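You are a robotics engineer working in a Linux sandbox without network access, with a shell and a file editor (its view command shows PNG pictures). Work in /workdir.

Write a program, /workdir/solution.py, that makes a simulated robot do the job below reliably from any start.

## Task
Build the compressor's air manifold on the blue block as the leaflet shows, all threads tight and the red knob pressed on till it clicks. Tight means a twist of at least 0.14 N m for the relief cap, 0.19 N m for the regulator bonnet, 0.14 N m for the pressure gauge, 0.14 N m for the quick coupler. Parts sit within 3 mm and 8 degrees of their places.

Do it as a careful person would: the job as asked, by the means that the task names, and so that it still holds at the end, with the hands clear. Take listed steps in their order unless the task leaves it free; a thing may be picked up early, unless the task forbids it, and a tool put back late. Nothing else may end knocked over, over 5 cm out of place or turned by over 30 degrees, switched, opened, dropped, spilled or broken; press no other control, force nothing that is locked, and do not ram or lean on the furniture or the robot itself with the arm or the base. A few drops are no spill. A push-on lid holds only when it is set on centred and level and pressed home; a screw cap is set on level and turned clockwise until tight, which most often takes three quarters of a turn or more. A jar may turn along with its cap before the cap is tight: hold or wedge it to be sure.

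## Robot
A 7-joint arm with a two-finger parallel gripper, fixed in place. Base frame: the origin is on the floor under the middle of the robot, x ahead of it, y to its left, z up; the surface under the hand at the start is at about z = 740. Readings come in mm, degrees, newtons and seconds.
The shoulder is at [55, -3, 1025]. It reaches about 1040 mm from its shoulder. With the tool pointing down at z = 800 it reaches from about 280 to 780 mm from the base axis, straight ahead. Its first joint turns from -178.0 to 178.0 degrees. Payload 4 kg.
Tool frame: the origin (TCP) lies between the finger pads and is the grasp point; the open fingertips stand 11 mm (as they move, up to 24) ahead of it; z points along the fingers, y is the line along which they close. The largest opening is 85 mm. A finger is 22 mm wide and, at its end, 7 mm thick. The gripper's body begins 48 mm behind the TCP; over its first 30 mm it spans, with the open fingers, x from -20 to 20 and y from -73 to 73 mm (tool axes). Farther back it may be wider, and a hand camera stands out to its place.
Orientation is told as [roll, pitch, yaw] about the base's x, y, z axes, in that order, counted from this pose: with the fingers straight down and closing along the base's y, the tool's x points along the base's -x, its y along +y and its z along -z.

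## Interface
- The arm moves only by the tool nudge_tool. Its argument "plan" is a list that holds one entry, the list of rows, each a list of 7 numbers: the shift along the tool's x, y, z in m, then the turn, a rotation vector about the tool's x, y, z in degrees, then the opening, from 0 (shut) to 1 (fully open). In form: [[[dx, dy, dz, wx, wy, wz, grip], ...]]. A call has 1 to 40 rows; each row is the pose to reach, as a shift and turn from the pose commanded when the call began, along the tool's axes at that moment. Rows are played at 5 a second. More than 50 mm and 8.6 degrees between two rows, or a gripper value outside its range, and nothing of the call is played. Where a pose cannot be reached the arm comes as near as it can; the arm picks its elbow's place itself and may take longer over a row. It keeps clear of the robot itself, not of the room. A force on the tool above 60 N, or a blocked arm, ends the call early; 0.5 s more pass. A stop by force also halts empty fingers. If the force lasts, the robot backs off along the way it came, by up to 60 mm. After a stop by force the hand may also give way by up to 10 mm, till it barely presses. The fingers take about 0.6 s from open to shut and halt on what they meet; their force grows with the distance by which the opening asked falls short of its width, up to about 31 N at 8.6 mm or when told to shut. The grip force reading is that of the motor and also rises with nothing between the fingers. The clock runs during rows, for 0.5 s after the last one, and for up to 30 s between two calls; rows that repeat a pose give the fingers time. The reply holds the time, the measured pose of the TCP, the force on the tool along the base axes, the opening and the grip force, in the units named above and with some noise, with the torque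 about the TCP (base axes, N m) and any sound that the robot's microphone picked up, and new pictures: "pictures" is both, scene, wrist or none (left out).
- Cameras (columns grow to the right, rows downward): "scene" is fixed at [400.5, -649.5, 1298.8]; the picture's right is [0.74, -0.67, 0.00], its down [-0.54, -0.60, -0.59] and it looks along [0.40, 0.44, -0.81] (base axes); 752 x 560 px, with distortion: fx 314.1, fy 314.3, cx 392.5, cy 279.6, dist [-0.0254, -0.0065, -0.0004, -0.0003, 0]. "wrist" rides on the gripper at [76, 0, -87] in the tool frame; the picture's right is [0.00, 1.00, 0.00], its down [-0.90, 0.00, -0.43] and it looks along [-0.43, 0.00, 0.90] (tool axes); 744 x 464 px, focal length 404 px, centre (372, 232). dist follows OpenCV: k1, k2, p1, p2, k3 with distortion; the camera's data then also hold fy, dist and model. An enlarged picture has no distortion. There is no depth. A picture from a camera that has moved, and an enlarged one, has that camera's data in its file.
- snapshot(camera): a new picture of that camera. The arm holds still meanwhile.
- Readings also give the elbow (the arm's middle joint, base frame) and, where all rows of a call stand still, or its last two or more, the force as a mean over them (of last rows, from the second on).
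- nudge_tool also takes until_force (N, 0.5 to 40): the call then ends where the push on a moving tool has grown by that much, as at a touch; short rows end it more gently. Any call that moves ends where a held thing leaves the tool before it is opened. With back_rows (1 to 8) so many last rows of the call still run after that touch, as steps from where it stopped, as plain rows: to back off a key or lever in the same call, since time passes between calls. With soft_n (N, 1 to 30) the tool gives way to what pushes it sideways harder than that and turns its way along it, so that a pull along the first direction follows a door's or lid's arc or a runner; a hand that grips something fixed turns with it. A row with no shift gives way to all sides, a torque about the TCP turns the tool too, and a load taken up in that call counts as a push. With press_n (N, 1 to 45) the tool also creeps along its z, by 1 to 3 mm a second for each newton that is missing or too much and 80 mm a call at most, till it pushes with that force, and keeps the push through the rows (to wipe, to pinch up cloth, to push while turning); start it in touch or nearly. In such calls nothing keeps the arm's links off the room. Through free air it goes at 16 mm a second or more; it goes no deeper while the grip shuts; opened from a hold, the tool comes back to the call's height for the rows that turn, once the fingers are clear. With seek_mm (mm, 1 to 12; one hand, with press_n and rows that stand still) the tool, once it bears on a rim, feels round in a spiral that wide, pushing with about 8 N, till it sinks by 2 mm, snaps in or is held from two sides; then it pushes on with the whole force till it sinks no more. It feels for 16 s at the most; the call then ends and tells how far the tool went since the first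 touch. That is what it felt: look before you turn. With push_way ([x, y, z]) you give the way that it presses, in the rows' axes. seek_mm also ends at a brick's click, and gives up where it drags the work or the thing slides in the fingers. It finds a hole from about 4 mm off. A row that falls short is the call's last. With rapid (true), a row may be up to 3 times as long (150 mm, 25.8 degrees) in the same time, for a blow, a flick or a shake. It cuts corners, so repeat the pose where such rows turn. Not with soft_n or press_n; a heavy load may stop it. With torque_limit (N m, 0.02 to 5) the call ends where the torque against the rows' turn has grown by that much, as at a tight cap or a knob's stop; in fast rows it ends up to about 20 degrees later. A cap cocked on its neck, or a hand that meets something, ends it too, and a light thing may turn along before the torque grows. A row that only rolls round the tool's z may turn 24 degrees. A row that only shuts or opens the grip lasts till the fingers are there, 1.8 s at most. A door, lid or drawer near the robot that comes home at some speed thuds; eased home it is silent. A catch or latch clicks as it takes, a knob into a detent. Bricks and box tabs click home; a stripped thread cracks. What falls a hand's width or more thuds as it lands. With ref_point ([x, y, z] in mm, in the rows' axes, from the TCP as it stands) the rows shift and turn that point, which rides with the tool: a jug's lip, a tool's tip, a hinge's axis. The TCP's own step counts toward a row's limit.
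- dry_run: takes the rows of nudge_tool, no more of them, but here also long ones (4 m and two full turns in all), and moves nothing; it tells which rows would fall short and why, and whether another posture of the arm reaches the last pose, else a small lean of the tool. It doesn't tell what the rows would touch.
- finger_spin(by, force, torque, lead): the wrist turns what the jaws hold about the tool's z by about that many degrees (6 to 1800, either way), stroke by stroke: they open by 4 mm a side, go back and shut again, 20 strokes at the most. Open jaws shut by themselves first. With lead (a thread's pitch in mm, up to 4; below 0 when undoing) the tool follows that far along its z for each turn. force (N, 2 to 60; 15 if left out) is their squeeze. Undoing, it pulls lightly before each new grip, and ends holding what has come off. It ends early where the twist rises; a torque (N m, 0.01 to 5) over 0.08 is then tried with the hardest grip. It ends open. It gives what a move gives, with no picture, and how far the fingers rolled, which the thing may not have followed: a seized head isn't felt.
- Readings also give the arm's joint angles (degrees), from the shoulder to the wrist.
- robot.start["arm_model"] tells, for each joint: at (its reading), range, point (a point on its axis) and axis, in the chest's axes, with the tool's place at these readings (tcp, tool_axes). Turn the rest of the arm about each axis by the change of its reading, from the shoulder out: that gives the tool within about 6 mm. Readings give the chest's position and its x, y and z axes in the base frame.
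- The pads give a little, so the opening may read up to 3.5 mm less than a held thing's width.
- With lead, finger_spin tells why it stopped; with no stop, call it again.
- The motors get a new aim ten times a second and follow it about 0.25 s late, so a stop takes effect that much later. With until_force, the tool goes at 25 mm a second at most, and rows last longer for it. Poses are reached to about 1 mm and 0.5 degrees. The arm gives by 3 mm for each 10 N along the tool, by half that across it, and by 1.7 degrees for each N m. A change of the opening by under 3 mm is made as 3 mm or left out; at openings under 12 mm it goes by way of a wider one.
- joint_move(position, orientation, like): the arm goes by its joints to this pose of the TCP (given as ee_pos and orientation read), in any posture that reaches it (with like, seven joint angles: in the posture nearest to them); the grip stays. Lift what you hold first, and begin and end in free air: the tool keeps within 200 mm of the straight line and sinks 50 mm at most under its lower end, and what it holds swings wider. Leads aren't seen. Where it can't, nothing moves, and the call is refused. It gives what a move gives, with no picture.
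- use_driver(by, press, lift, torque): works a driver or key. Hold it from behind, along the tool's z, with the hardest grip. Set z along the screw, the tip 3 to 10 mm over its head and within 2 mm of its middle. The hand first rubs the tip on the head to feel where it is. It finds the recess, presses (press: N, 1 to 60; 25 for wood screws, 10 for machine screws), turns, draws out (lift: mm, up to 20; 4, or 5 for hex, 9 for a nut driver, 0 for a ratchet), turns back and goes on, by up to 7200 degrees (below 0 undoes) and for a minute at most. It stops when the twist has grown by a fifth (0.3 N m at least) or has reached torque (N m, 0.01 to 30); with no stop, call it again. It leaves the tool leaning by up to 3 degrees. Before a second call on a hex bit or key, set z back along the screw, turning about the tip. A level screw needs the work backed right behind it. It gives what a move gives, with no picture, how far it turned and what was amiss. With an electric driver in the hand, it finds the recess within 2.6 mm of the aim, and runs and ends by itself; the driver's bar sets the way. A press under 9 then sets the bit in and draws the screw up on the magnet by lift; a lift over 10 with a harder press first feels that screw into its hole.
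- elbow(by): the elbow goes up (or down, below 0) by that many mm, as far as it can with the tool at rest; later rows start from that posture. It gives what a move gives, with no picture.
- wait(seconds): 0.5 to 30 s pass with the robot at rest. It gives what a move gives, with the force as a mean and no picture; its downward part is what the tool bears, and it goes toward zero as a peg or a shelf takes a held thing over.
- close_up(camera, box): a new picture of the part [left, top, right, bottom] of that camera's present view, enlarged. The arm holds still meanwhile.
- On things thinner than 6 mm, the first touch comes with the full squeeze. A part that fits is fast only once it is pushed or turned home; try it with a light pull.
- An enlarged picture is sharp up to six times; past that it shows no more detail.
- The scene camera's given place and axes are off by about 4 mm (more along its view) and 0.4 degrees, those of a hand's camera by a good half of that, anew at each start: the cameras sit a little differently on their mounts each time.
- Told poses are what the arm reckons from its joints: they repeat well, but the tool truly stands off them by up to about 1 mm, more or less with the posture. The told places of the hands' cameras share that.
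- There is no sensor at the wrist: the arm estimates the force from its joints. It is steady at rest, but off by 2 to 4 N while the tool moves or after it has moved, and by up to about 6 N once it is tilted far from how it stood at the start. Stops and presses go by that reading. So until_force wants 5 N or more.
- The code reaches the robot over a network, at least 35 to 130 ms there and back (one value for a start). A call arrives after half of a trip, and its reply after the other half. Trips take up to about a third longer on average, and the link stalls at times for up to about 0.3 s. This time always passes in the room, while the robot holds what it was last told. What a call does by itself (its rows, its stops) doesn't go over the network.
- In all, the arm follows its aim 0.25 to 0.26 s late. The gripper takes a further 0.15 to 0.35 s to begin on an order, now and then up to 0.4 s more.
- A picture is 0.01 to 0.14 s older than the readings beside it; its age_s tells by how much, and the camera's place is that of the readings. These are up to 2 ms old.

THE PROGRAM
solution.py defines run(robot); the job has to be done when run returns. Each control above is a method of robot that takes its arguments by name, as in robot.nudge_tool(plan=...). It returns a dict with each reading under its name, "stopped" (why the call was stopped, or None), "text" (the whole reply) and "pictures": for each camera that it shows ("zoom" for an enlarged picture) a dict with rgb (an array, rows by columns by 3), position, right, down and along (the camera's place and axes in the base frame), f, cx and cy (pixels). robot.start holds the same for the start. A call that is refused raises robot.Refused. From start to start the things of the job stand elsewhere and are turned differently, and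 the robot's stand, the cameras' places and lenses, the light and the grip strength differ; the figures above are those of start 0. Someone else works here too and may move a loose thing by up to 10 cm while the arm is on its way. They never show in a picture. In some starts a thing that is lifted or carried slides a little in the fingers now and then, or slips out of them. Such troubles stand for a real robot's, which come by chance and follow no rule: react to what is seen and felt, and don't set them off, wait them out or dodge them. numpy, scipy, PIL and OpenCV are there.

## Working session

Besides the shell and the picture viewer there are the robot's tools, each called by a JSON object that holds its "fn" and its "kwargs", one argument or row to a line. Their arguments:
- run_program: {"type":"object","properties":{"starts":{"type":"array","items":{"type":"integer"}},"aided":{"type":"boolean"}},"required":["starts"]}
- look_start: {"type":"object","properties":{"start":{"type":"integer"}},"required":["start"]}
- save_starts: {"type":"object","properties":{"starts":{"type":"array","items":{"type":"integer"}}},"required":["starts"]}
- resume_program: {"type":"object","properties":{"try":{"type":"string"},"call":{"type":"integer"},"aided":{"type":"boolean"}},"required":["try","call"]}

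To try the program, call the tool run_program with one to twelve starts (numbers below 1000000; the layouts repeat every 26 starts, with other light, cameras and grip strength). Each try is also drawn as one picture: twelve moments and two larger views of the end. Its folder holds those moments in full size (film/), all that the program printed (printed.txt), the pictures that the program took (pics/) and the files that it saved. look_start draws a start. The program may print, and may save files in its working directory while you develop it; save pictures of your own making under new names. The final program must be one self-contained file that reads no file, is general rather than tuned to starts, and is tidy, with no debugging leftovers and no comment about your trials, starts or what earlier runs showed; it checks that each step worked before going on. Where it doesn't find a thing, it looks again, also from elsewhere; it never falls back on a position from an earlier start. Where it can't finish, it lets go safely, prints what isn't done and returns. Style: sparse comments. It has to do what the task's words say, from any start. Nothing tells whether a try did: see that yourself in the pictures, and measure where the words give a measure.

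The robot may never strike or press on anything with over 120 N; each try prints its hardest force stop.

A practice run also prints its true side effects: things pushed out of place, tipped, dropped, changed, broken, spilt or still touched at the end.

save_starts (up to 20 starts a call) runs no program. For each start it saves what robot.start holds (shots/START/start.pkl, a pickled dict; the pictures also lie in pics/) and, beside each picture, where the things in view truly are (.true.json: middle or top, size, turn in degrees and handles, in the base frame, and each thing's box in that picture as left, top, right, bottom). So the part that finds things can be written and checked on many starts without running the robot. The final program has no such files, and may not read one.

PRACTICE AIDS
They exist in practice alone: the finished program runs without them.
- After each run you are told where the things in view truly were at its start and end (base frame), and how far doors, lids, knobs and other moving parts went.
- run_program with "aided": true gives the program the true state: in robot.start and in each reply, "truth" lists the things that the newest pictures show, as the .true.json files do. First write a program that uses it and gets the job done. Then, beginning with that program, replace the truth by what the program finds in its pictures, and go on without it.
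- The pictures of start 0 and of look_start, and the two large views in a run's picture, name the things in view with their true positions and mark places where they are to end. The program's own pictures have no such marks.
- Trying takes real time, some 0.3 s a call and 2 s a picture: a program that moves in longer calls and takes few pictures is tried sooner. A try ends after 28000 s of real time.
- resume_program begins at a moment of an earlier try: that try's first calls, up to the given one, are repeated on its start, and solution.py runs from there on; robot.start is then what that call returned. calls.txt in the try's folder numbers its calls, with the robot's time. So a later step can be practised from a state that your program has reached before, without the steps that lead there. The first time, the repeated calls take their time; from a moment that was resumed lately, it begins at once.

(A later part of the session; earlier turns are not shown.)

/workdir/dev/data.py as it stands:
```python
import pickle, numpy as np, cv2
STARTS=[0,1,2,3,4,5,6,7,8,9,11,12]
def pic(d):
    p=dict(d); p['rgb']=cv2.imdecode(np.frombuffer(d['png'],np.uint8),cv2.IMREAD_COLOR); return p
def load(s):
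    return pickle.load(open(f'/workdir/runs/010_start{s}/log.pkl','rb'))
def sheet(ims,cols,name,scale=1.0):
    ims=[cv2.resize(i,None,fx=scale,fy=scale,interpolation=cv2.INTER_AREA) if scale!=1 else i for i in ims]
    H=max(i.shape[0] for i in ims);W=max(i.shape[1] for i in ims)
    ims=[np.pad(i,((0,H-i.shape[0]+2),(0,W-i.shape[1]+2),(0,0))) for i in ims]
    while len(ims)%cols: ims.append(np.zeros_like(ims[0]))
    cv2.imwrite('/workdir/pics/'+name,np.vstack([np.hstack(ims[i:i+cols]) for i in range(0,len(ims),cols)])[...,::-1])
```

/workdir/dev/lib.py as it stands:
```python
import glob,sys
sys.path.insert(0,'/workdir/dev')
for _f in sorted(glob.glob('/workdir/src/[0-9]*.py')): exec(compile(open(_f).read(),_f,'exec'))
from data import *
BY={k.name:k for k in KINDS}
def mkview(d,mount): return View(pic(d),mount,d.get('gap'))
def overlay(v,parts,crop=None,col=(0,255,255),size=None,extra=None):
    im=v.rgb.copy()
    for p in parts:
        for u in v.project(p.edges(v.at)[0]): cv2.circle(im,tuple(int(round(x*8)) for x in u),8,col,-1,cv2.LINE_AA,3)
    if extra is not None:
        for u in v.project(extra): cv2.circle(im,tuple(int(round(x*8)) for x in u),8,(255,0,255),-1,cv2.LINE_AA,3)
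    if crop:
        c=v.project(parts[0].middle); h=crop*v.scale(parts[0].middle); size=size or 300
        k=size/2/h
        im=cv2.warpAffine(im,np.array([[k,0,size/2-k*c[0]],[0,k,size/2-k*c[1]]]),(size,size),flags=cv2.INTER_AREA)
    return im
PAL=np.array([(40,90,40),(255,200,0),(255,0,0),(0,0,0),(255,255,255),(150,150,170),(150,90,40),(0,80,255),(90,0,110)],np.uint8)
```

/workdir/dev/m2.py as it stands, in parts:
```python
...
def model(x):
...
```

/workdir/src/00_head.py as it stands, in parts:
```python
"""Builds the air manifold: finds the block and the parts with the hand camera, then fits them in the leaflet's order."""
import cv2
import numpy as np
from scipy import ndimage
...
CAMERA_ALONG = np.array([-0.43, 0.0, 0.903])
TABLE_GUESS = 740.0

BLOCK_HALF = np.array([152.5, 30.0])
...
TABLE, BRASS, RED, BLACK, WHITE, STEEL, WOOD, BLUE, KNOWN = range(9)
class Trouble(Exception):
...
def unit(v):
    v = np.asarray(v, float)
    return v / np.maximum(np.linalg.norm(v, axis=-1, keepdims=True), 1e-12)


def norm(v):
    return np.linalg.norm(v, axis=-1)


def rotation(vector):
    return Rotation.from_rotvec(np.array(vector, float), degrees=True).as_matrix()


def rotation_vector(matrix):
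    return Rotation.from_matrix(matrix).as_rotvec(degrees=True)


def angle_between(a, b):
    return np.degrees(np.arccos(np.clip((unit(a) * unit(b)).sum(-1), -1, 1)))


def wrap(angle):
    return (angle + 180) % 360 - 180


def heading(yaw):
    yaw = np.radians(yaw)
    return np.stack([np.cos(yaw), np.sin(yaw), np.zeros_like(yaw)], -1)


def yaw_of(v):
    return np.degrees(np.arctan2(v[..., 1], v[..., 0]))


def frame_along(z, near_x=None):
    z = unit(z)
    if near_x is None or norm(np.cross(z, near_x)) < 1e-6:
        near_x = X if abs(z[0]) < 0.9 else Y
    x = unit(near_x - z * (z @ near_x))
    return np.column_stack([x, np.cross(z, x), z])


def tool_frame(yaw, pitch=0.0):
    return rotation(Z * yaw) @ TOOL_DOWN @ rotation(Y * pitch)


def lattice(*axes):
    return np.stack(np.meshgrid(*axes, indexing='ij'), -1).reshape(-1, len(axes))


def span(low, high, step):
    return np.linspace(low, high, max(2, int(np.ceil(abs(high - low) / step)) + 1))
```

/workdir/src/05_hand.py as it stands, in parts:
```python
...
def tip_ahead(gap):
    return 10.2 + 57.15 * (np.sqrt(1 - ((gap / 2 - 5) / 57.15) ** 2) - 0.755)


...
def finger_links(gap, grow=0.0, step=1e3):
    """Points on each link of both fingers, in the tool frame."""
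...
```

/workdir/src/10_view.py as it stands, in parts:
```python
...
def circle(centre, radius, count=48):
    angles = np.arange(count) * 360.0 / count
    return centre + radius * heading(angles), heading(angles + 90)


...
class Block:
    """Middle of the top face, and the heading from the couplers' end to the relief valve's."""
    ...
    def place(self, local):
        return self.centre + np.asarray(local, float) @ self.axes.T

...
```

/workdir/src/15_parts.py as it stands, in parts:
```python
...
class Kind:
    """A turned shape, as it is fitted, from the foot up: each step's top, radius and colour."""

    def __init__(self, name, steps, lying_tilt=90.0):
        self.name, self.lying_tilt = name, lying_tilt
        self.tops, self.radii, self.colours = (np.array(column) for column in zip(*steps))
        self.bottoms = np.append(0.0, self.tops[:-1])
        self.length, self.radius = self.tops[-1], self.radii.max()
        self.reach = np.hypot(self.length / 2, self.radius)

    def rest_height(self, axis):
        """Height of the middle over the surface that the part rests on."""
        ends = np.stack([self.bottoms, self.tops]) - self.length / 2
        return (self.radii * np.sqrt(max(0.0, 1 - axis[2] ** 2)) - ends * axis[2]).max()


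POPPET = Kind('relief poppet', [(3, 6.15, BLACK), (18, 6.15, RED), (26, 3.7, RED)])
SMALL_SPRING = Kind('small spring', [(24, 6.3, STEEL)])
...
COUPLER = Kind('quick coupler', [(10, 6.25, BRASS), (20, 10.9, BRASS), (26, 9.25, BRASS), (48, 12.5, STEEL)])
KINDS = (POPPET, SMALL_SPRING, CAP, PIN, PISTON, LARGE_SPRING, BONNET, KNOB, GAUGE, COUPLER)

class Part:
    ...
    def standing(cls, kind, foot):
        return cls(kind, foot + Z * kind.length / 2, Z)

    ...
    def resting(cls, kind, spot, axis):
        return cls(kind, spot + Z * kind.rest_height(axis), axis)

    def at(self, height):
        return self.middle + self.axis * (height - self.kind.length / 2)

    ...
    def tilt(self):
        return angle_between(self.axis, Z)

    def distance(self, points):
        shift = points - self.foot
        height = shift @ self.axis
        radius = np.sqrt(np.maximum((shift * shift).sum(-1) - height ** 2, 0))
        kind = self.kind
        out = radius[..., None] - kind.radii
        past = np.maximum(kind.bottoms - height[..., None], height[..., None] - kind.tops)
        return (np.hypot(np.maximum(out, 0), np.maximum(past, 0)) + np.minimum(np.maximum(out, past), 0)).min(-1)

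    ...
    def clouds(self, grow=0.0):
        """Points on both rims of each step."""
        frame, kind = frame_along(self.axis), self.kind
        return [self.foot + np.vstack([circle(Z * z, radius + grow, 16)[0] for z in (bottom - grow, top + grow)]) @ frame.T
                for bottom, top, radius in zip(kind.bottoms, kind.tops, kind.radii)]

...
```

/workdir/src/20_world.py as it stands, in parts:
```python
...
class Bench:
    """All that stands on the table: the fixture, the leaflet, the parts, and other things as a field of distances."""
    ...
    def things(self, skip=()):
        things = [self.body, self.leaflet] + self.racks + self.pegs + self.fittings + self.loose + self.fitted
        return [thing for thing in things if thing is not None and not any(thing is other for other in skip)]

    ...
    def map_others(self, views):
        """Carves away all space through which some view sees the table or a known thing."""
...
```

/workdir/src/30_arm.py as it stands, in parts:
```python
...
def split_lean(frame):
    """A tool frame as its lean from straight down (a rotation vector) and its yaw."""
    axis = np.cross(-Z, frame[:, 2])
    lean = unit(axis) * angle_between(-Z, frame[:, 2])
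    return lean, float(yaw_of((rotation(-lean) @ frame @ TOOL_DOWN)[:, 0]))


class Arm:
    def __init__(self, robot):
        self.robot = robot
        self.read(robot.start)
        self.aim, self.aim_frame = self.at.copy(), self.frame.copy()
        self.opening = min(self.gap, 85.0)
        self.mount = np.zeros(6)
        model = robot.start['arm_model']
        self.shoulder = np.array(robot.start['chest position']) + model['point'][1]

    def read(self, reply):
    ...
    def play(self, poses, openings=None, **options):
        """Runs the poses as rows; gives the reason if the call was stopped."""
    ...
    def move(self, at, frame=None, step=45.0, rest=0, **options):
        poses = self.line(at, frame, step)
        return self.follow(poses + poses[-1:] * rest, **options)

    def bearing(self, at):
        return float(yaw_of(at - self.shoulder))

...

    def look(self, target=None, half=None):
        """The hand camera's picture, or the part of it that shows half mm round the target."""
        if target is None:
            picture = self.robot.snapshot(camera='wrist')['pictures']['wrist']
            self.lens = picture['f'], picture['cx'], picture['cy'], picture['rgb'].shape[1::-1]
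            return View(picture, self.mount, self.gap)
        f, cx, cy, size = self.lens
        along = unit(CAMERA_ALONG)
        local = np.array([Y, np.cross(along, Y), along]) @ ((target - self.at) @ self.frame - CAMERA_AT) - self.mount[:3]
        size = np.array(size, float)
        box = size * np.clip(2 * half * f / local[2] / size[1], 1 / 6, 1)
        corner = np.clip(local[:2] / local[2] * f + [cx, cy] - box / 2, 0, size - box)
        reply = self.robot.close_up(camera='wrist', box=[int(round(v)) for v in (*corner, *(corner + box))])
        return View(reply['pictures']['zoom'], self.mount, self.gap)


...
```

```bash
cd /workdir && cat >> src/05_hand.py <<'EOF'

def box_faces(spans, step):
    points = lattice(*(span(low, high, step) for low, high in spans))
    return points[((points == points.min(0)) | (points == points.max(0))).any(1)]


@lru_cache(maxsize=None)
def hand_cloud(gap):
    """Points on the hand and wrist in the tool frame, and the room that each needs."""
    links = finger_links(gap, step=4.5)
    boxes = [((-15, 15), (-24, 24), (-70, -49)), ((-20, 20), (-42, 42), (-102, -72)), ((-55, -33), (-18, 18), (-118, -84)),
             ((38, 97), (-22, 22), (-118, -83)), ((38, 78), (-44, 44), (-166, -138))]
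    groups = [(np.vstack(links[:4]), 0.8), (np.vstack(links[4:]), 2.5), (box_faces(boxes[0], 5), 2.5)]
    groups += [(box_faces(box, 9), 5.0) for box in boxes[1:]]
    groups += [(circle(Z * z, 40, 24)[0], 6.0) for z in span(-95, -165, 12)]
    groups += [(circle(Z * z, 50, 20)[0], 12.0) for z in span(-185, -WRIST - 50, 20)]
    return np.vstack([points for points, _ in groups]), np.concatenate([np.full(len(points), need) for points, need in groups])


def fingertip_cloud(gap):
    z = tip_ahead(gap)
    half = np.vstack([lattice(span(-11, 11, 7.5), (gap / 2, gap / 2 + 7), (z, z - 14)),
                      lattice((-7.5, 0, 7.5), (gap / 2 + 13,), (z - 6, z - 20))])
    return np.vstack([half, half * [1, -1, 1]])

EOF
python3 - <<'EOF'
p='src/00_head.py'; s=open(p).read()
s=s.replace("import cv2\n","from functools import lru_cache\n\nimport cv2\n")
s=s.replace("TABLE_GUESS = 740.0\n","UPPER_ARM, FOREARM, WRIST = 420.8, 314.3, 309.5\nTABLE_GUESS = 740.0\n")
s=s.replace('''def heading(yaw)''','''def dot(a, b):
    return (a * b).sum(-1)


def over(value, limit):
    return np.maximum(value - limit, 0)


def heading(yaw)''')
open(p,'w').write(s)

p='src/15_parts.py'; s=open(p).read()
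a=s.index("POPPET = Kind"); b=s.index("KINDS = (")
s=s[:a]+'''POPPET = Kind('relief poppet', [(3, 6.15, BLACK), (18, 6.15, RED), (26, 3.7, RED)], hold=1, tips=12)
SMALL_SPRING = Kind('small spring', [(24, 6.3, STEEL)], hold=0, tips=11)
CAP = Kind('relief cap', [(18, 14.1, BRASS), (50, 11.75, BRASS)], hold=1, tips=26, lying_tilt=94.2)
PIN = Kind('valve pin', [(17, 4.5, BRASS), (20, 8.3, BLACK), (30.2, 8.3, BRASS), (31, 7.8, BRASS)], hold=2, tips=24)
PISTON = Kind('regulator piston', [(24, 18, WHITE), (32, 6.9, WHITE)], hold=0, tips=15)
LARGE_SPRING = Kind('large spring', [(32, 10.3, BRASS)], hold=0, tips=15)
BONNET = Kind('regulator bonnet', [(29, 26, BLACK), (34, 25, BLACK), (62.6, 15.8, BLACK), (75, 5, STEEL)],
              hold=2, tips=40, lying_tilt=107.7)
KNOB = Kind('regulator knob', [(20, 18.8, RED), (24, 18.3, RED), (25, 17.6, RED)], hold=0, tips=7)
GAUGE = Kind('pressure gauge', [(10, 4.9, BRASS), (18, 7.5, BRASS), (39.4, 21, STEEL), (40, 20.4, WHITE)], hold=2, tips=21)
COUPLER = Kind('quick coupler', [(10, 6.25, BRASS), (20, 10.9, BRASS), (26, 9.25, BRASS), (48, 12.5, STEEL)], hold=3, tips=28)
'''+s[b:]
s=s.replace('''    """A turned shape, as it is fitted, from the foot up: each step's top, radius and colour."""

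    def __init__(self, name, steps, lying_tilt=90.0):
        self.name, self.lying_tilt = name, lying_tilt
''','''    """A turned shape, the way up that it is fitted, from the foot: each step's top, radius and colour.

    hold is the step to grip, tips the height at which the fingers end when it is fitted from above.
    """

    def __init__(self, name, steps, hold=0, tips=0.0, lying_tilt=90.0):
        self.name, self.hold, self.tips, self.lying_tilt = name, hold, tips, lying_tilt
''')
s=s.replace('''    def distance(self, points):
        shift''','''    def seen_from(self, at, frame):
        return Part(self.kind, (self.middle - at) @ frame, self.axis @ frame)

    def carried_to(self, at, frame):
        return Part(self.kind, at + frame @ self.middle, frame @ self.axis)

    def distance(self, points):
        shift''')
open(p,'w').write(s)

p='src/30_arm.py'; s=open(p).read()
a=s.index("    def bearing(self"); b=s.index("    def look(self")
s=s[:a]+'''    def settle(self, at, frame):
        """Takes out what the arm stands off the pose."""
        for _ in range(3):
            if norm(at - self.at) < 0.25 and norm(rotation_vector(self.frame.T @ frame)) < 0.25:
                break
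            self.aim, self.aim_frame = self.at.copy(), self.frame.copy()
            self.move(at, frame, rest=1)

    def grip(self, opening):
        self.play([(self.aim, self.aim_frame)] * 2, [opening] * 2)

    def posture(self, at, frame):
        """With the elbow up: the wrist's distance from the shoulder, and the last three joints."""
        tool = frame[..., 2]
        wrist = at - WRIST * tool - self.shoulder
        stretch, way = norm(wrist)[..., None], unit(wrist)
        side = unit(np.cross(Z, way))
        along = (UPPER_ARM ** 2 - FOREARM ** 2 + stretch ** 2) / (2 * stretch)
        forearm = wrist - way * along - np.cross(way, side) * np.sqrt(over(UPPER_ARM ** 2, along ** 2))
        hinge = unit(np.cross(forearm, tool))
        roll = np.degrees(np.arctan2(-dot(hinge, frame[..., 0]), -dot(hinge, frame[..., 1])))
        return stretch[..., 0], angle_between(side, hinge), angle_between(forearm, tool), roll

    def strain(self, at, frame):
        """How awkward the poses are for the arm; from 10 on they are out of reach."""
        stretch, twist, bend, roll = self.posture(at, frame)
        terms = (over(stretch, 660) / 66, over(340, stretch) / 65, over(twist, 60) / 55,
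                 over(bend, 96) / 16, over(40, bend) / 24, over(abs(roll), 60) / 100)
        return sum(np.where(term < 1, term ** 2, 10 * term) for term in terms)

    def swing(self, start, end, roll):
        """Poses from start to end that turn the way the last joint's range allows; roll is that joint at the start."""
        (lean0, yaw0), (lean1, yaw1) = split_lean(start[1]), split_lean(end[1])
        bearings = yaw_of(np.array([start[0], end[0]]) - self.shoulder)
        turn = self.posture(*end)[3] - roll + wrap(bearings[1] - bearings[0])
        turn += wrap(yaw1 - yaw0 - turn)
        count = int(max(1, np.ceil(norm(end[0] - start[0]) / 45), np.ceil((abs(turn) + norm(lean1 - lean0)) / 8.3)))
        return [(start[0] + (end[0] - start[0]) * k, rotation(lean0 + (lean1 - lean0) * k) @ tool_frame(yaw0 + turn * k))
                for k in np.arange(1, count + 1) / count]

'''+s[b:]
s=s.replace('''        model = robot.start['arm_model']
        self.shoulder = np.array(robot.start['chest position']) + model['point'][1]
''','''        points = np.array(robot.start['arm_model']['point'])
        self.shoulder = robot.start['chest position'] + np.append(points[0, :2], points[1, 2])
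''')
open(p,'w').write(s)
EOF
cat > src/40_plan.py <<'EOF'

# ---------------------------------------------------------------- planning grasps

HOVER = 35.0


def clearance(bench, at, frame, gap, skip=(), held=None):
    """The least room to spare between the hand, with what it holds, and the bench; a list of poses gives a list."""
    points, need = hand_cloud(round(gap))
    points = np.asarray(at)[..., None, :] + points @ np.swapaxes(frame, -1, -2)
    spare = (np.minimum(bench.room(points, skip, 40.0), points[..., 2] - bench.table) - need).min(-1)
    if held is not None:
        points = np.asarray(at)[..., None, :] + np.vstack(held.clouds()) @ np.swapaxes(frame, -1, -2)
        spare = np.minimum(spare, np.minimum(bench.room(points, skip), points[..., 2] - bench.table).min(-1))
    return spare


class Grasp:
    """A pose of the tool at a part, the part's width there and how far the fingers open round it."""

    def __init__(self, part, at, frame, width, opening):
        self.at, self.frame, self.width, self.opening = at, frame, width, opening
        self.held = part.seen_from(at, frame)

    def follow(self, part):
        """The tool's pose for the part in a slightly different place."""
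        before = self.held.carried_to(self.at, self.frame)
        frame = turn_onto(before.axis, part.axis) @ self.frame
        return part.middle - frame @ self.held.middle, frame

    def poses_for(self, target):
        """Poses of the tool, all round the vertical, that put the part's middle and tilt at the target's."""
        level = Y if abs(self.held.axis[1]) < 0.7 else X
        own = frame_along(self.held.axis, level)
        across = heading(np.arange(0, 360, 15.0))
        if 30 < target.tilt < 150:
            across = unit(np.cross(Z, target.axis)) * [[1], [-1]]
        frames = np.array([frame_along(target.axis, way) @ own.T for way in across])
        return target.middle - frames @ self.held.middle, frames


def turn_onto(a, b):
    return rotation(unit(np.cross(a, b)) * angle_between(a, b))


def side_grasps(part, slants, final):
    """Poses with the pads on the gripping step, slanted from the part's axis, and what each lacks in hold."""
    kind = part.kind
    low, high, width = kind.bottoms[kind.hold], kind.tops[kind.hold], 2 * kind.radii[kind.hold]
    spins = np.arange(0, 360, 15.0) if abs(part.axis[2]) > 0.8 else np.add.outer((90, 270), (0, -10, 10, -20, 20, -32, 32)).ravel()
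    if final:
        places = np.array([(kind.tips + 4, 0.0, 4.0)])
    else:
        places = lattice(span(low + 4, high - 4, 6), (0, -3.5, 3.5, -7, 7), (2.5, 4.5, 7, 10, 14))
    slant, spin, index = lattice(slants, spins, range(len(places))).T
    height, aside, depth = places[index.astype(int)].T
    closing = heading(spin) @ frame_along(part.axis, Z).T
    angle = np.radians(slant)[:, None]
    along = np.sin(angle) * np.cross(closing, part.axis) - np.cos(angle) * part.axis
    frames = np.stack([np.cross(closing, along), closing, along], -1)
    ats = part.at(height[:, None]) - aside[:, None] * frames[..., 0] - (tip_ahead(width) - depth)[:, None] * along
    line = np.arange(low + 0.5, high)
    touch = (part.at(line[:, None]) - ats[:, None]) @ frames
    on_pad = (abs(touch[..., 0]) < 9.5) & (abs(touch[..., 2] - tip_ahead(width) + 18) < 16.5)
    weight_off = abs((on_pad * line).sum(1) / np.maximum(on_pad.sum(1), 1) - kind.length / 2)
    lack = over(min(14, high - low), on_pad.sum(1)) / 5 + 10 * (on_pad.sum(1) < 5) + weight_off / 25 + abs(aside) / 7
    return ats, frames, width, lack + abs(closing[:, 2]) * 3 * (abs(part.axis[2]) < 0.8)


def end_grasps(part):
    """Poses with a pad on each end face of a lying part."""
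    side, lean, aside, depth = lattice((-1, 1), (0, -12, 12, -24, 24, -36, 36), (0, -3, 3, -6, 6), (3, 5, 8, 12)).T
    closing = side[:, None] * part.axis
    along = heading(lean + 180) @ frame_along(part.axis, Z).T
    frames = np.stack([np.cross(closing, along), closing, along], -1)
    width = part.kind.length
    ats = part.middle - aside[:, None] * frames[..., 0] - (tip_ahead(width) - depth)[:, None] * along
    return ats, frames, width, 4 + abs(aside) / 3 + over(8, depth) / 4


def grasps(part, choices, bench, arm, skip=()):
    """Yields those of the poses that the hand can take, the best first."""
    ats, frames, width, cost = choices
    skip = [part, *skip]
    lean = angle_between(frames[..., 2], -Z)
    cost = cost + arm.strain(ats, frames) + (lean / 60) ** 2 + 10 * (lean > 62)
    cost += angle_between(frames[..., 0] * [1, 1, 0], arm.frame[:, 0] * [1, 1, 0]) / 600
    ats, frames, cost = ats[cost < 10], frames[cost < 10], cost[cost < 10]
    if not len(cost):
        return
    openings = [min(85.0, max(15.0, width + extra)) for extra in (12, 7, 4)]
    costs = []
    for opening in openings:
        tips = np.vstack([fingertip_cloud(opening), fingertip_cloud(width)[::2]])
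        points = ats[:, None] + tips @ np.swapaxes(frames, 1, 2)
        room, height = bench.room(points, skip, 10.0).min(1), points[..., 2].min(1) - bench.table
        costs.append(cost + 8 / np.maximum(room, 0.5) + 2.5 / np.maximum(height, 0.5) + 6 / (opening - width)
                     + 100 * (room < 0.8) + 100 * (height < 1.2))
    costs = np.array(costs)
    for flat in np.argsort(costs, axis=None)[:600]:
        choice, index = np.unravel_index(flat, costs.shape)
        if costs[choice, index] > 100:
            return
        grasp = Grasp(part, ats[index], frames[index], width, openings[choice])
        if fits_round(grasp) and way_clear(bench, grasp.at, grasp.frame, grasp, skip):
            yield grasp


def fits_round(grasp):
    """Whether only the pads meet the part, on the way down to it and when they shut."""
    points = hand_cloud(round(grasp.width + 1.5))[0]
    near = points[points[:, 2] > -75]
    if grasp.held.distance(near).min() < 0.2:
        return False
    points = hand_cloud(round(grasp.opening))[0]
    near = points[points[:, 2] > -75] + span(0, HOVER, 7)[:, None, None] * grasp.frame[2]
    return grasp.held.distance(near).min() > min(2.5, 0.4 * (grasp.opening - grasp.width))


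def way_clear(bench, at, frame, grasp, skip):
    """Whether the hand has room at the pose, shut and open, and straight above it."""
    if clearance(bench, at, frame, grasp.opening, skip) < 0 or clearance(bench, at, frame, grasp.width, skip) < 0:
        return False
    return clearance(bench, at + np.array([8, 18, HOVER, 70])[:, None] * Z, frame, grasp.opening, skip).min() > 0


def placing(grasp, target, bench, arm, skip):
    """The easiest pose of the tool that puts the held part on the target, with its cost."""
    ats, frames = grasp.poses_for(target)
    cost = arm.strain(ats, frames) + arm.strain(ats + Z * HOVER, frames) + 10 * (frames[:, 2, 2] > -0.4)
    cost += angle_between(frames[..., 1] * [1, 1, 0], grasp.frame[:, 1] * [1, 1, 0]) / 600
    for index in np.argsort(cost):
        if cost[index] < 10 and way_clear(bench, ats[index], frames[index], grasp, skip):
            return cost[index], ats[index], frames[index]


def route(bench, arm, at, frame, held=None, skip=()):
    """The lowest path up, across and down to the pose that stays clear of everything."""
    home = bench.block.place([0, 120, 0])
    best, best_spare = None, -np.inf
    for rise, detour in [(rise, detour) for detour in (False, True) for rise in (0, 25, 50, 90, 140, 200, 280)]:
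        level = max(arm.aim[2], at[2], bench.table + 40 + rise)
        stops = [(arm.aim * [1, 1, 0] + Z * level, arm.aim_frame), (at * [1, 1, 0] + Z * level, frame)]
        if detour:
            stops.insert(1, (home * [1, 1, 0] + Z * level, tool_frame(yaw_of(home - arm.shoulder) + 180)))
        across, roll = [], arm.joints[6]
        for start, end in zip(stops, stops[1:]):
            across += arm.swing(start, end, roll)
            roll = arm.posture(*end)[3]
        ats, frames = (np.array(column) for column in zip(stops[0], *across))
        stretch, _, bend, _ = arm.posture(ats, frames)
        beyond = over(stretch, max(728, stretch[0])) + over(min(255, stretch[0]), stretch) + over(bend, max(114, bend[0]))
        ats = np.vstack([ats, (ats[1:] + ats[:-1]) / 2])
        spare = clearance(bench, ats, np.vstack([frames, frames[1:]]), max(arm.gap, arm.opening), skip, held)
        moved = np.minimum(norm(ats - arm.aim), norm(ats - at))
        spare = (spare - np.minimum(14, 0.3 * moved)).min() - 10 * beyond.max()
        if spare > best_spare:
            rising = arm.line(*stops[0]) if level > arm.aim[2] + 1 else []
            sinking = [(at + Z * z, frame) for z in span(level - at[2], 0, 40)] if level > at[2] + 1 else []
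            best, best_spare = rising + rising[-1:] + across + sinking + [(at, frame)], spare
        if spare > 0:
            break
    if best_spare < -12:
        raise Trouble('no clear way for the arm')
    return best

EOF
cd dev && cat > t_plan.py <<'EOF'
from lib import *
import time
P=pickle.load(open('poses.pkl','rb'))
class FakeRobot: pass
def world(s):
    L=load(s); V=[mkview(d,L['mount']) for d in L['survey']]; B=Block(*L['block']); W=Bench(B,V)
    W.loose=[Part(BY[n],m,a) for n,m,a in P[s]]
    for p in W.loose:
        if p.kind is BONNET and s in (7,11): p.axis=rotation(Z*{7:70,11:-47}[s])@rotation(Y*107.7)@Z
    t0=time.time(); W.map_others(V)
    r=FakeRobot(); r.start=pickle.load(open(f'/workdir/shots/{s}/start.pkl','rb'))
    return W,Arm(r),V
if __name__=='__main__':
  ims=[]
  for s in (map(int,sys.argv[1:]) if sys.argv[1:] else STARTS):
    W,arm,V=world(s)
    print('start',s,arm.posture(arm.at,arm.frame),arm.joints)
    h=(W.field<0).sum(2)*8
    ims.append(cv2.resize(cv2.applyColorMap(np.clip(h.T[:,::-1],0,255).astype(np.uint8),cv2.COLORMAP_TURBO),None,fx=3,fy=3,interpolation=0)[...,::-1])
    for p in W.loose:
        t0=time.time(); res='NONE'
        stage=W.block.place([0,150,-36])
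        up=Part.standing(p.kind,stage)
        ly=Part.resting(p.kind,stage,rotation(Z*W.block.yaw)@rotation(Y*p.kind.lying_tilt)@Z)
        others=[o for o in W.loose if norm(o.middle-stage)<120]
        tiers=[('final',side_grasps(p,(0,),True),up)] if p.tilt<10 else []
        tiers+=[('up',side_grasps(p,np.arange(-60,61,7.5),False),up),('lie',side_grasps(p,np.arange(-180,180,15),False),ly)]
        if 45<p.tilt<135: tiers.append(('end',end_grasps(p),ly))
        for name,ch,tg in tiers:
            for n,g in enumerate(grasps(p,ch,W,arm)):
                pl=placing(g,tg,W,arm,[p]+others)
                if pl: res='%s n%d lean%.0f th%.0f op+%.0f cl%.1f'%(name,n,angle_between(g.frame[:,2],-Z),angle_between(g.held.axis,-Z),g.opening-g.width,clearance(W,g.at,g.frame,g.opening,[p])); break
                if n>30: break
            if res!='NONE': break
        if not res.startswith('final'): print('   ',p.kind.name[-8:],round(p.tilt),res,'%.1fs'%(time.time()-t0))
  sheet(ims,3,'a.png')
EOF
(python3 t_plan.py 0 1 2 3 4 5 > /tmp/a.txt 2>&1 & python3 t_plan.py 6 7 8 9 11 12 > /tmp/b.txt 2>&1; wait; cat /tmp/a.txt /tmp/b.txt | cut -c1-200)
```

```text
start 0 (array(519.41538341), np.float64(0.14423330913615992), np.float64(71.93130489057245), np.float64(120.78865434514508)) [ -58.4   16.8    1.5   91.3   -0.6   72.  -120.2]
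     coupler 90 lie n0 lean0 th90 op+12 cl2.8 0.4s
     coupler 90 up n0 lean30 th60 op+12 cl3.3 0.3s
    r bonnet 108 up n0 lean49 th60 op+12 cl1.0 0.8s
    f poppet 90 lie n0 lean0 th90 op+12 cl3.6 1.0s
    lief cap 94 up n18 lean34 th60 op+7 cl0.3 2.1s
    r piston 0 up n0 lean15 th15 op+12 cl6.1 1.3s
    alve pin 0 up n0 lean38 th38 op+12 cl11.2 0.4s
start 1 (array(530.00704712), np.float64(0.0), np.float64(84.6919799476368), np.float64(101.29744293099992)) [-7.830e+01  6.400e+00  8.000e-01  8.890e+01 -1.000e-01  8.480e+01
 -1.009e+02]
    tor knob 0 up n0 lean15 th15 op+12 cl4.2 1.1s
     coupler 90 up n0 lean30 th60 op+12 cl5.2 1.4s
    r bonnet 107 up n0 lean47 th60 op+12 cl7.2 0.5s
     coupler 90 up n0 lean30 th60 op+12 cl5.1 1.8s
    lief cap 94 up n0 lean34 th60 op+12 cl4.6 0.6s
start 2 (array(562.38645076), np.float64(0.0), np.float64(77.41834508107017), np.float64(-139.69581718125056)) [ 31.5  22.1 -12.8  80.9   4.9  77.6 135.6]
    r bonnet 108 lie n0 lean3 th105 op+12 cl13.8 1.9s
     coupler 90 lie n0 lean0 th90 op+12 cl10.3 0.6s
    alve pin 0 up n0 lean0 th0 op+12 cl6.6 2.7s
     coupler 90 lie n0 lean0 th90 op+12 cl10.6 1.2s
    lief cap 94 up n0 lean34 th60 op+12 cl4.6 0.4s
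    f poppet 0 up n0 lean15 th15 op+12 cl4.0 0.5s
start 3 (array(516.88885653), np.float64(0.0), np.float64(70.68343069347381), np.float64(125.05864833293293)) [-5.490e+01  1.740e+01  3.000e-01  9.190e+01 -1.000e-01  7.070e+01
 -1.248e+02]
    tor knob 0 up n0 lean37 th38 op+12 cl1.7 0.6s
     coupler 90 lie n0 lean15 th105 op+12 cl7.4 0.2s
     coupler 90 end n0 lean12 th90 op+12 cl4.3 1.4s
    r bonnet 108 NONE 1.4s
    alve pin 0 up n0 lean0 th0 op+12 cl12.6 1.4s
    lief cap 94 lie n0 lean11 th105 op+12 cl8.7 0.5s
start 4 (array(568.6435175), np.float64(0.0), np.float64(85.69132657990139), np.float64(128.9899790210873)) [ -37.1   14.7   19.2   80.2   -4.8   85.9 -124. ]
     coupler 90 lie n0 lean15 th105 op+12 cl7.4 0.3s
    tor knob 0 up n0 lean37 th38 op+12 cl3.7 0.2s
    r bonnet 108 up n0 lean48 th60 op+12 cl7.4 0.5s
    re gauge 90 lie n0 lean15 th105 op+12 cl6.1 0.6s
     coupler 90 lie n0 lean15 th105 op+12 cl5.6 1.5s
    lief cap 94 lie n0 lean11 th105 op+12 cl5.5 0.9s
    f poppet 90 lie n0 lean15 th75 op+7 cl1.2 3.9s
start 5 (array(514.17901552), np.float64(0.0), np.float64(69.87816133253618), np.float64(-125.29968882406872)) [ 52.8  17.7  -2.3  92.5   0.8  69.8 124.7]
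     coupler 90 lie n0 lean0 th90 op+12 cl0.5 2.1s
     coupler 90 lie n0 lean10 th90 op+12 cl1.8 0.4s
    r bonnet 108 lie n0 lean18 th90 op+4 cl0.5 3.8s
    alve pin 0 up n0 lean0 th0 op+12 cl12.2 3.1s
    lief cap 94 up n0 lean34 th60 op+12 cl3.3 0.5s
    f poppet 0 up n0 lean15 th15 op+12 cl4.0 0.7s
start 6 (array(565.20368895), np.float64(0.0), np.float64(85.07845494059744), np.float64(131.30330795289066)) [ -47.1   14.3    2.4   80.6   -0.6   85.1 -130.6]
     coupler 90 lie n0 lean20 th90 op+12 cl1.7 0.1s
    r bonnet 108 lie n0 lean3 th105 op+7 cl5.6 1.8s
     coupler 90 lie n0 lean15 th75 op+12 cl7.2 1.8s
    lief cap 94 lie n0 lean11 th105 op+12 cl8.7 0.5s
    alve pin 0 up n0 lean7 th7 op+12 cl3.5 1.5s
    f poppet 0 up n0 lean15 th15 op+12 cl2.0 1.1s
start 7 (array(585.01475195), np.float64(0.0), np.float64(79.07882931410361), np.float64(153.46112322928445)) [  -2.5   28.2   40.2   76.6  -18.    81.5 -138.1]
     coupler 90 up n0 lean31 th60 op+12 cl0.7 0.4s
    tor knob 0 up n0 lean8 th8 op+12 cl5.4 2.4s
     coupler 90 end n0 lean0 th90 op+7 cl1.9 2.7s
    r bonnet 108 end n0 lean18 th90 op+10 cl5.0 1.7s
    f poppet 0 up n0 lean0 th0 op+12 cl3.8 2.3s
    lief cap 94 lie n0 lean20 th90 op+12 cl1.4 2.7s
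    alve pin 0 up n0 lean0 th0 op+12 cl16.6 1.5s
start 8 (array(523.38910461), np.float64(0.0010963876481775044), np.float64(73.08986821848941), np.float64(134.57473439864035)) [ -44.3   16.4    1.8   90.4   -0.5   73.2 -133.8]
    re gauge 0 up n0 lean22 th23 op+12 cl8.5 0.4s
    tor knob 0 up n0 lean30 th30 op+12 cl4.1 0.7s
     coupler 90 end n0 lean0 th90 op+7 cl4.0 1.8s
    r bonnet 107 lie n0 lean13 th120 op+12 cl10.8 0.7s
     coupler 90 NONE 3.7s
    lief cap 94 NONE 1.1s
start 9 (array(579.50121595), np.float64(0.11510812318911422), np.float64(76.39259155049741), np.float64(172.68536827686265)) [  32.4   45.5   82.9   78.6  -45.2   93.  -135.5]
    re gauge 180 NONE 1.0s
     coupler 90 up n0 lean30 th60 op+12 cl2.7 0.5s
     coupler 90 lie n0 lean30 th120 op+7 cl4.5 0.9s
    r bonnet 107 up n0 lean47 th60 op+12 cl7.7 0.2s
    alve pin 0 up n0 lean0 th0 op+12 cl16.6 2.4s
    f poppet 0 up n0 lean8 th8 op+12 cl3.9 3.9s
    lief cap 94 end n8 lean13 th90 op+12 cl3.6 2.1s
start 11 (array(549.97209929), np.float64(0.0), np.float64(81.1070163654064), np.float64(132.8235356530215)) [-4.710e+01  1.460e+01  3.000e-01  8.430e+01 -1.000e-01  8.110e+01
 -1.326e+02]
    r bonnet 108 NONE 0.9s
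    re gauge 180 NONE 2.0s
     coupler 90 lie n0 lean15 th105 op+7 cl2.5 0.9s
     coupler 90 NONE 3.6s
    f poppet 0 up n0 lean23 th22 op+12 cl2.9 0.5s
    lief cap 94 up n0 lean34 th60 op+12 cl4.8 0.2s
start 12 (array(502.46229584), np.float64(0.0687691730964172), np.float64(69.17442497530337), np.float64(139.97743520091828)) [ -30.    15.7   13.2   95.4   -3.8   69.3 -135.9]
     coupler 90 lie n0 lean0 th90 op+12 cl10.4 0.3s
     coupler 90 lie n0 lean30 th120 op+12 cl5.0 0.2s
    r bonnet 107 end n0 lean17 th90 op+10 cl2.7 1.4s
    alve pin 0 up n0 lean0 th0 op+12 cl11.4 0.8s
    f poppet 90 lie n0 lean15 th105 op+12 cl1.4 0.2s
    lief cap 94 up n0 lean34 th60 op+12 cl4.7 0.2s
```

```bash
cd /workdir && sed -i 's/roll = np.degrees(np.arctan2(-dot(hinge, frame\[..., 0\]), -dot(hinge, frame\[..., 1\])))/roll = np.degrees(np.arctan2(dot(hinge, frame[..., 0]), -dot(hinge, frame[..., 1])))/' src/30_arm.py && cd dev && cat > t_map.py <<'EOF'
from t_plan import *
ims=[]
for s in (3,8,9,11):
    W,arm,V=world(s)
    h=(W.field<0).sum(2)*8
    k=8*0.55
    im=cv2.resize(cv2.applyColorMap(np.clip(h.T,0,255).astype(np.uint8),cv2.COLORMAP_TURBO),None,fx=k,fy=k,interpolation=0)[...,::-1].copy()
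    f=lambda p:((((p-W.block.centre)@W.block.axes-W.field_low)[...,:2]/8+.5)*k).round().astype(np.int32)
    for t in W.things():
        for c in t.clouds(): cv2.polylines(im,[cv2.convexHull(f(c))],True,(255,255,255),1)
    ims.append(im[60:-100,::-1].copy())
sheet(ims,2,'a.png')
EOF
python3 t_map.py
```

```text
(no output)
```

View /workdir/pics/a.png

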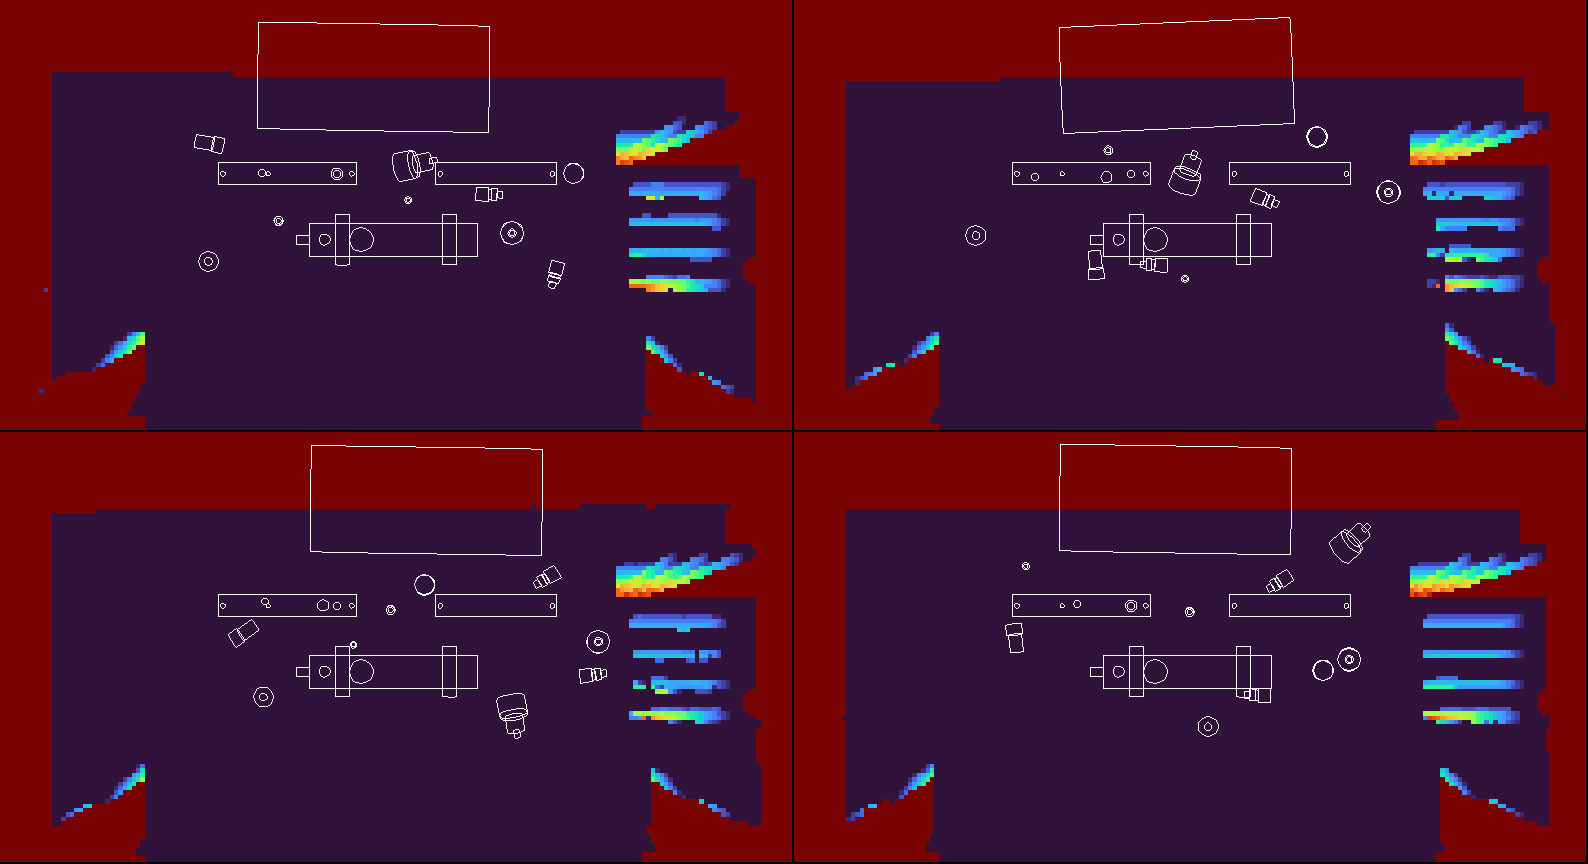

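```bash
cd /workdir && python3 - <<'EOF'
p='src/40_plan.py'; s=open(p).read()
a=s.index("def side_grasps"); b=s.index("def fits_round")
s=s[:a]+'''def top_grasps(part):
    """Poses straight along an upright part's axis."""
    kind = part.kind
    width = 2 * kind.radii[kind.hold]
    frames = np.array([tool_frame(yaw) for yaw in range(0, 360, 10)])
    ats = np.tile(part.at(kind.tips) + Z * tip_ahead(width), (len(frames), 1))
    return [(ats, frames, width, np.zeros(len(frames)))]


def side_grasps(part, tilt):
    """Poses with the pads on one step of the part, from which the part can be turned to the given tilt."""
    kind, choices = part.kind, []
    slants = np.arange(-180, 180, 7.5 if tilt < 45 else 15)
    slants = slants[abs(abs(slants) - tilt) < 63]
    spins = np.arange(0, 360, 15.0) if abs(part.axis[2]) > 0.8 else np.add.outer((90, 270), (0, -10, 10, -20, 20, -32, 32)).ravel()
    for step, (low, high, radius) in enumerate(zip(kind.bottoms, kind.tops, kind.radii)):
        if step != kind.hold and (high - low < 15 or radius < kind.radii[kind.hold]):
            continue
        places = lattice(span(low + 4, high - 4, 7), (0, -3.5, 3.5, -7, 7), (2.5, 4.5, 7, 11))
        slant, spin, index = lattice(slants, spins, range(len(places))).T
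        closing = heading(spin) @ frame_along(part.axis, Z).T
        angle = np.radians(slant)[:, None]
        along = np.sin(angle) * np.cross(closing, part.axis) - np.cos(angle) * part.axis
        down = along[:, 2] < -0.45
        (height, aside, depth), slant, closing, along = places[index[down].astype(int)].T, slant[down], closing[down], along[down]
        frames = np.stack([np.cross(closing, along), closing, along], -1)
        tip = tip_ahead(2 * radius)
        ats = part.at(height[:, None]) - aside[:, None] * frames[..., 0] - (tip - depth)[:, None] * along
        line = np.arange(low + 0.5, high)
        touch = (part.at(line[:, None]) - ats[:, None]) @ frames
        on_pad = (abs(touch[..., 0]) < 9.5) & (abs(touch[..., 2] - tip + 18) < 16.5)
        length = on_pad.sum(1)
        overhang = abs((on_pad * line).sum(1) / np.maximum(length, 1) - kind.length / 2)
        cost = over(min(14, high - low), length) / 4 + 10 * (length < 5) + overhang / 25 + abs(aside) / 7
        cost += ((abs(slant) - tilt) / 50) ** 2 + 3 * abs(closing[:, 2]) + (step != kind.hold) / 2
        choices.append((ats, frames, 2 * radius, cost))
    return choices


def end_grasps(part):
    """Poses with a pad on each end face of a lying part."""
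    side, lean, aside, depth = lattice((-1, 1), span(-48, 48, 12), (0, -3, 3, -6, 6), (1, 3, 5, 8, 12)).T
    closing = side[:, None] * part.axis
    along = heading(lean + 180) @ frame_along(part.axis, Z).T
    frames = np.stack([np.cross(closing, along), closing, along], -1)
    width = part.kind.length
    ats = part.middle - aside[:, None] * frames[..., 0] - (tip_ahead(width) - depth)[:, None] * along
    return [(ats, frames, width, 4 + abs(aside) / 3 + over(8, depth) / 3)] if 60 < part.tilt < 120 else []


def grasps(part, choices, bench, arm, skip=()):
    """Yields those of the poses that the hand can take, the best first."""
    skip, ranked = [part, *skip], []
    for ats, frames, width, cost in choices:
        cost = cost + arm.strain(ats, frames) + (angle_between(frames[..., 2], -Z) / 55) ** 2
        cost += angle_between(frames[..., 0] * [1, 1, 0], arm.frame[:, 0] * [1, 1, 0]) / 600
        keep = np.argsort(cost)[:min(5000, (cost < 10).sum())]
        for opening in {min(85.0, max(15.0, width + extra)) for extra in (12, 7, 4)} if len(keep) else ():
            tips = np.vstack([fingertip_cloud(opening), fingertip_cloud(width)[::2]])
            points = ats[keep, None] + tips @ np.swapaxes(frames[keep], 1, 2)
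            room, height = bench.room(points, skip, 10.0).min(1), points[..., 2].min(1) - bench.table
            total = cost[keep] + 8 / np.maximum(room, 0.5) + 2.5 / np.maximum(height, 0.5) + 6 / (opening - width)
            ranked += [(total[k], ats[keep[k]], frames[keep[k]], width, opening) for k in np.nonzero((room > 0.8) & (height > 1.2))[0]]
    for cost, *pose in sorted(ranked, key=lambda entry: entry[0])[:500]:
        grasp = Grasp(part, *pose)
        if fits_round(grasp) and way_clear(bench, grasp.at, grasp.frame, grasp, skip):
            grasp.cost = cost
            yield grasp


'''+s[b:]
open(p,'w').write(s)
p='dev/t_plan.py'; s=open(p).read()
a=s.index("        tiers=[("); b=s.index("        for name,ch,tg")
s=s[:a]+'''        tiers=[('final',top_grasps(p),up)] if p.tilt<10 else []
        tiers+=[('up',side_grasps(p,0),up),('lie',side_grasps(p,p.kind.lying_tilt)+end_grasps(p),ly)]
'''+s[b:]
s=s.replace("res='%s n%d lean","res='%s c%.1f w%.0f n%d lean").replace("%(name,n,angle","%(name,g.cost,g.width,n,angle")
s=s.replace("    print('start',s,arm.posture(arm.at,arm.frame),arm.joints)","    print('start',s)")
s=s.replace("if not res.startswith('final'):","if res=='NONE' or g.cost>4.5 or n>0 or time.time()-t0>3:")
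open(p,'w').write(s)
EOF
cd dev; (python3 t_plan.py 0 1 2 3 4 5 > /tmp/a.txt 2>&1 & python3 t_plan.py 6 7 8 9 11 12 > /tmp/b.txt 2>&1; wait; cat /tmp/a.txt /tmp/b.txt | cut -c1-200)
```

```text
start 0
     coupler 90 up c5.5 w25 n0 lean30 th60 op+12 cl5.0 0.2s
    r bonnet 108 up c6.3 w32 n1 lean49 th60 op+12 cl1.5 1.1s
    lief cap 94 up c5.4 w28 n14 lean34 th60 op+12 cl2.8 1.3s
start 1
    r bonnet 107 up c4.6 w32 n0 lean47 th60 op+12 cl7.7 0.2s
    lief cap 94 up c5.1 w24 n0 lean42 th52 op+12 cl3.6 1.2s
start 2
start 3
    tor knob 0 up c4.8 w38 n0 lean37 th38 op+12 cl2.2 0.2s
     coupler 90 lie c8.1 w48 n0 lean12 th90 op+12 cl3.7 0.5s
    l spring 0 final c4.5 w13 n0 lean0 th0 op+12 cl7.5 0.1s
start 4
    tor knob 0 up c4.6 w38 n0 lean37 th38 op+12 cl3.9 0.1s
    r bonnet 108 up c4.9 w52 n0 lean55 th52 op+12 cl0.8 0.2s
    f poppet 90 lie c6.6 w12 n0 lean15 th75 op+7 cl1.2 2.2s
start 5
    r bonnet 108 lie c4.4 w52 n0 lean3 th105 op+12 cl3.0 4.8s
    lief cap 94 up c4.5 w24 n0 lean34 th60 op+12 cl3.3 0.5s
start 6
     coupler 90 lie c4.9 w25 n0 lean20 th90 op+12 cl1.7 0.1s
    l spring 0 final c4.5 w13 n0 lean0 th0 op+12 cl7.6 0.1s
start 7
     coupler 90 up c9.5 w25 n0 lean31 th60 op+12 cl0.7 0.3s
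     coupler 90 lie c10.7 w48 n0 lean0 th90 op+7 cl1.9 1.8s
    r bonnet 108 lie c3.3 w52 n0 lean10 th105 op+12 cl19.2 3.7s
start 8
     coupler 90 lie c7.5 w48 n0 lean0 th90 op+7 cl4.0 0.6s
     coupler 90 NONE 1.5s
    lief cap 94 lie c3.0 w28 n0 lean4 th90 op+12 cl10.3 4.3s
start 9
    r bonnet 107 up c5.3 w32 n0 lean47 th60 op+12 cl8.2 0.2s
start 11
    re gauge 180 lie c4.5 w42 n6 lean45 th135 op+12 cl1.8 0.4s
     coupler 90 NONE 1.9s
    lief cap 94 up c5.1 w24 n0 lean42 th53 op+12 cl3.8 0.8s
start 12
    f poppet 90 lie c4.6 w12 n0 lean15 th105 op+12 cl1.4 0.1s
    lief cap 94 up c4.9 w24 n0 lean49 th45 op+12 cl2.8 0.2s
```

```bash
cd /workdir/dev && cat > t_dbg.py <<'EOF'
from t_plan import *
for s in (8,11):
    W,arm,V=world(s)
    for p in W.loose:
        loc=(p.middle-W.block.centre)@W.block.axes
        if p.kind is COUPLER and abs(loc[1])<50 and abs(loc[0])<160:
            print(s,loc.round(1),(p.axis@W.block.axes).round(2))
            ats,fr,w,c=end_grasps(p)[0]
            R=[]
            for a,f in zip(ats,fr):
                pts=a+np.vstack([fingertip_cloud(w+7),fingertip_cloud(w)])@f.T
                g=Grasp(p,a,f,w,w+7)
                R.append((W.room(pts,[p]).min(),fits_round(g),clearance(W,a,f,w+7,[p]),arm.strain(a,f)))
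            R=np.array(R); print(R[np.argsort(-R[:,0])[:12]].round(1))
EOF
python3 t_dbg.py
```

```text
8 [ 60.7  45.7 -23.4] [-1.    0.02 -0.  ]
[[ 7.6  1.   8.1 11.3]
 [ 7.6  1.   8.1  0. ]
 [ 7.1  1.   6.4  0.8]
 [ 7.1  1.   6.4 11.5]
 [ 6.9  1.   6.1 11.3]
 [ 6.9  1.   6.1  0. ]
 [ 6.7  1.   5.2 29.8]
 [ 6.7  1.   5.2 29. ]
 [ 6.6  1.   3.6 11.5]
 [ 6.6  1.   3.6  0. ]
 [ 6.2  1.   6.3 11.5]
 [ 6.2  1.   6.3  0.8]]
11 [-127.5   42.5  -23.3] [-1.    0.04 -0.  ]
[[ 6.2  1.   5.4 11.5]
 [ 6.2  1.   5.4  0. ]
 [ 5.8  1.   5.6 11.9]
 [ 5.8  1.   5.6  0.8]
 [ 5.8  1.   5.4  0. ]
 [ 5.8  1.   5.4 11.5]
 [ 4.2  1.   4.7  0.8]
 [ 4.2  1.   4.7 11.9]
 [ 4.1  1.   2.7 32.4]
 [ 4.1  1.   2.7 20.6]
 [ 4.   1.   5.  31. ]
 [ 4.   1.   5.  32. ]]
```

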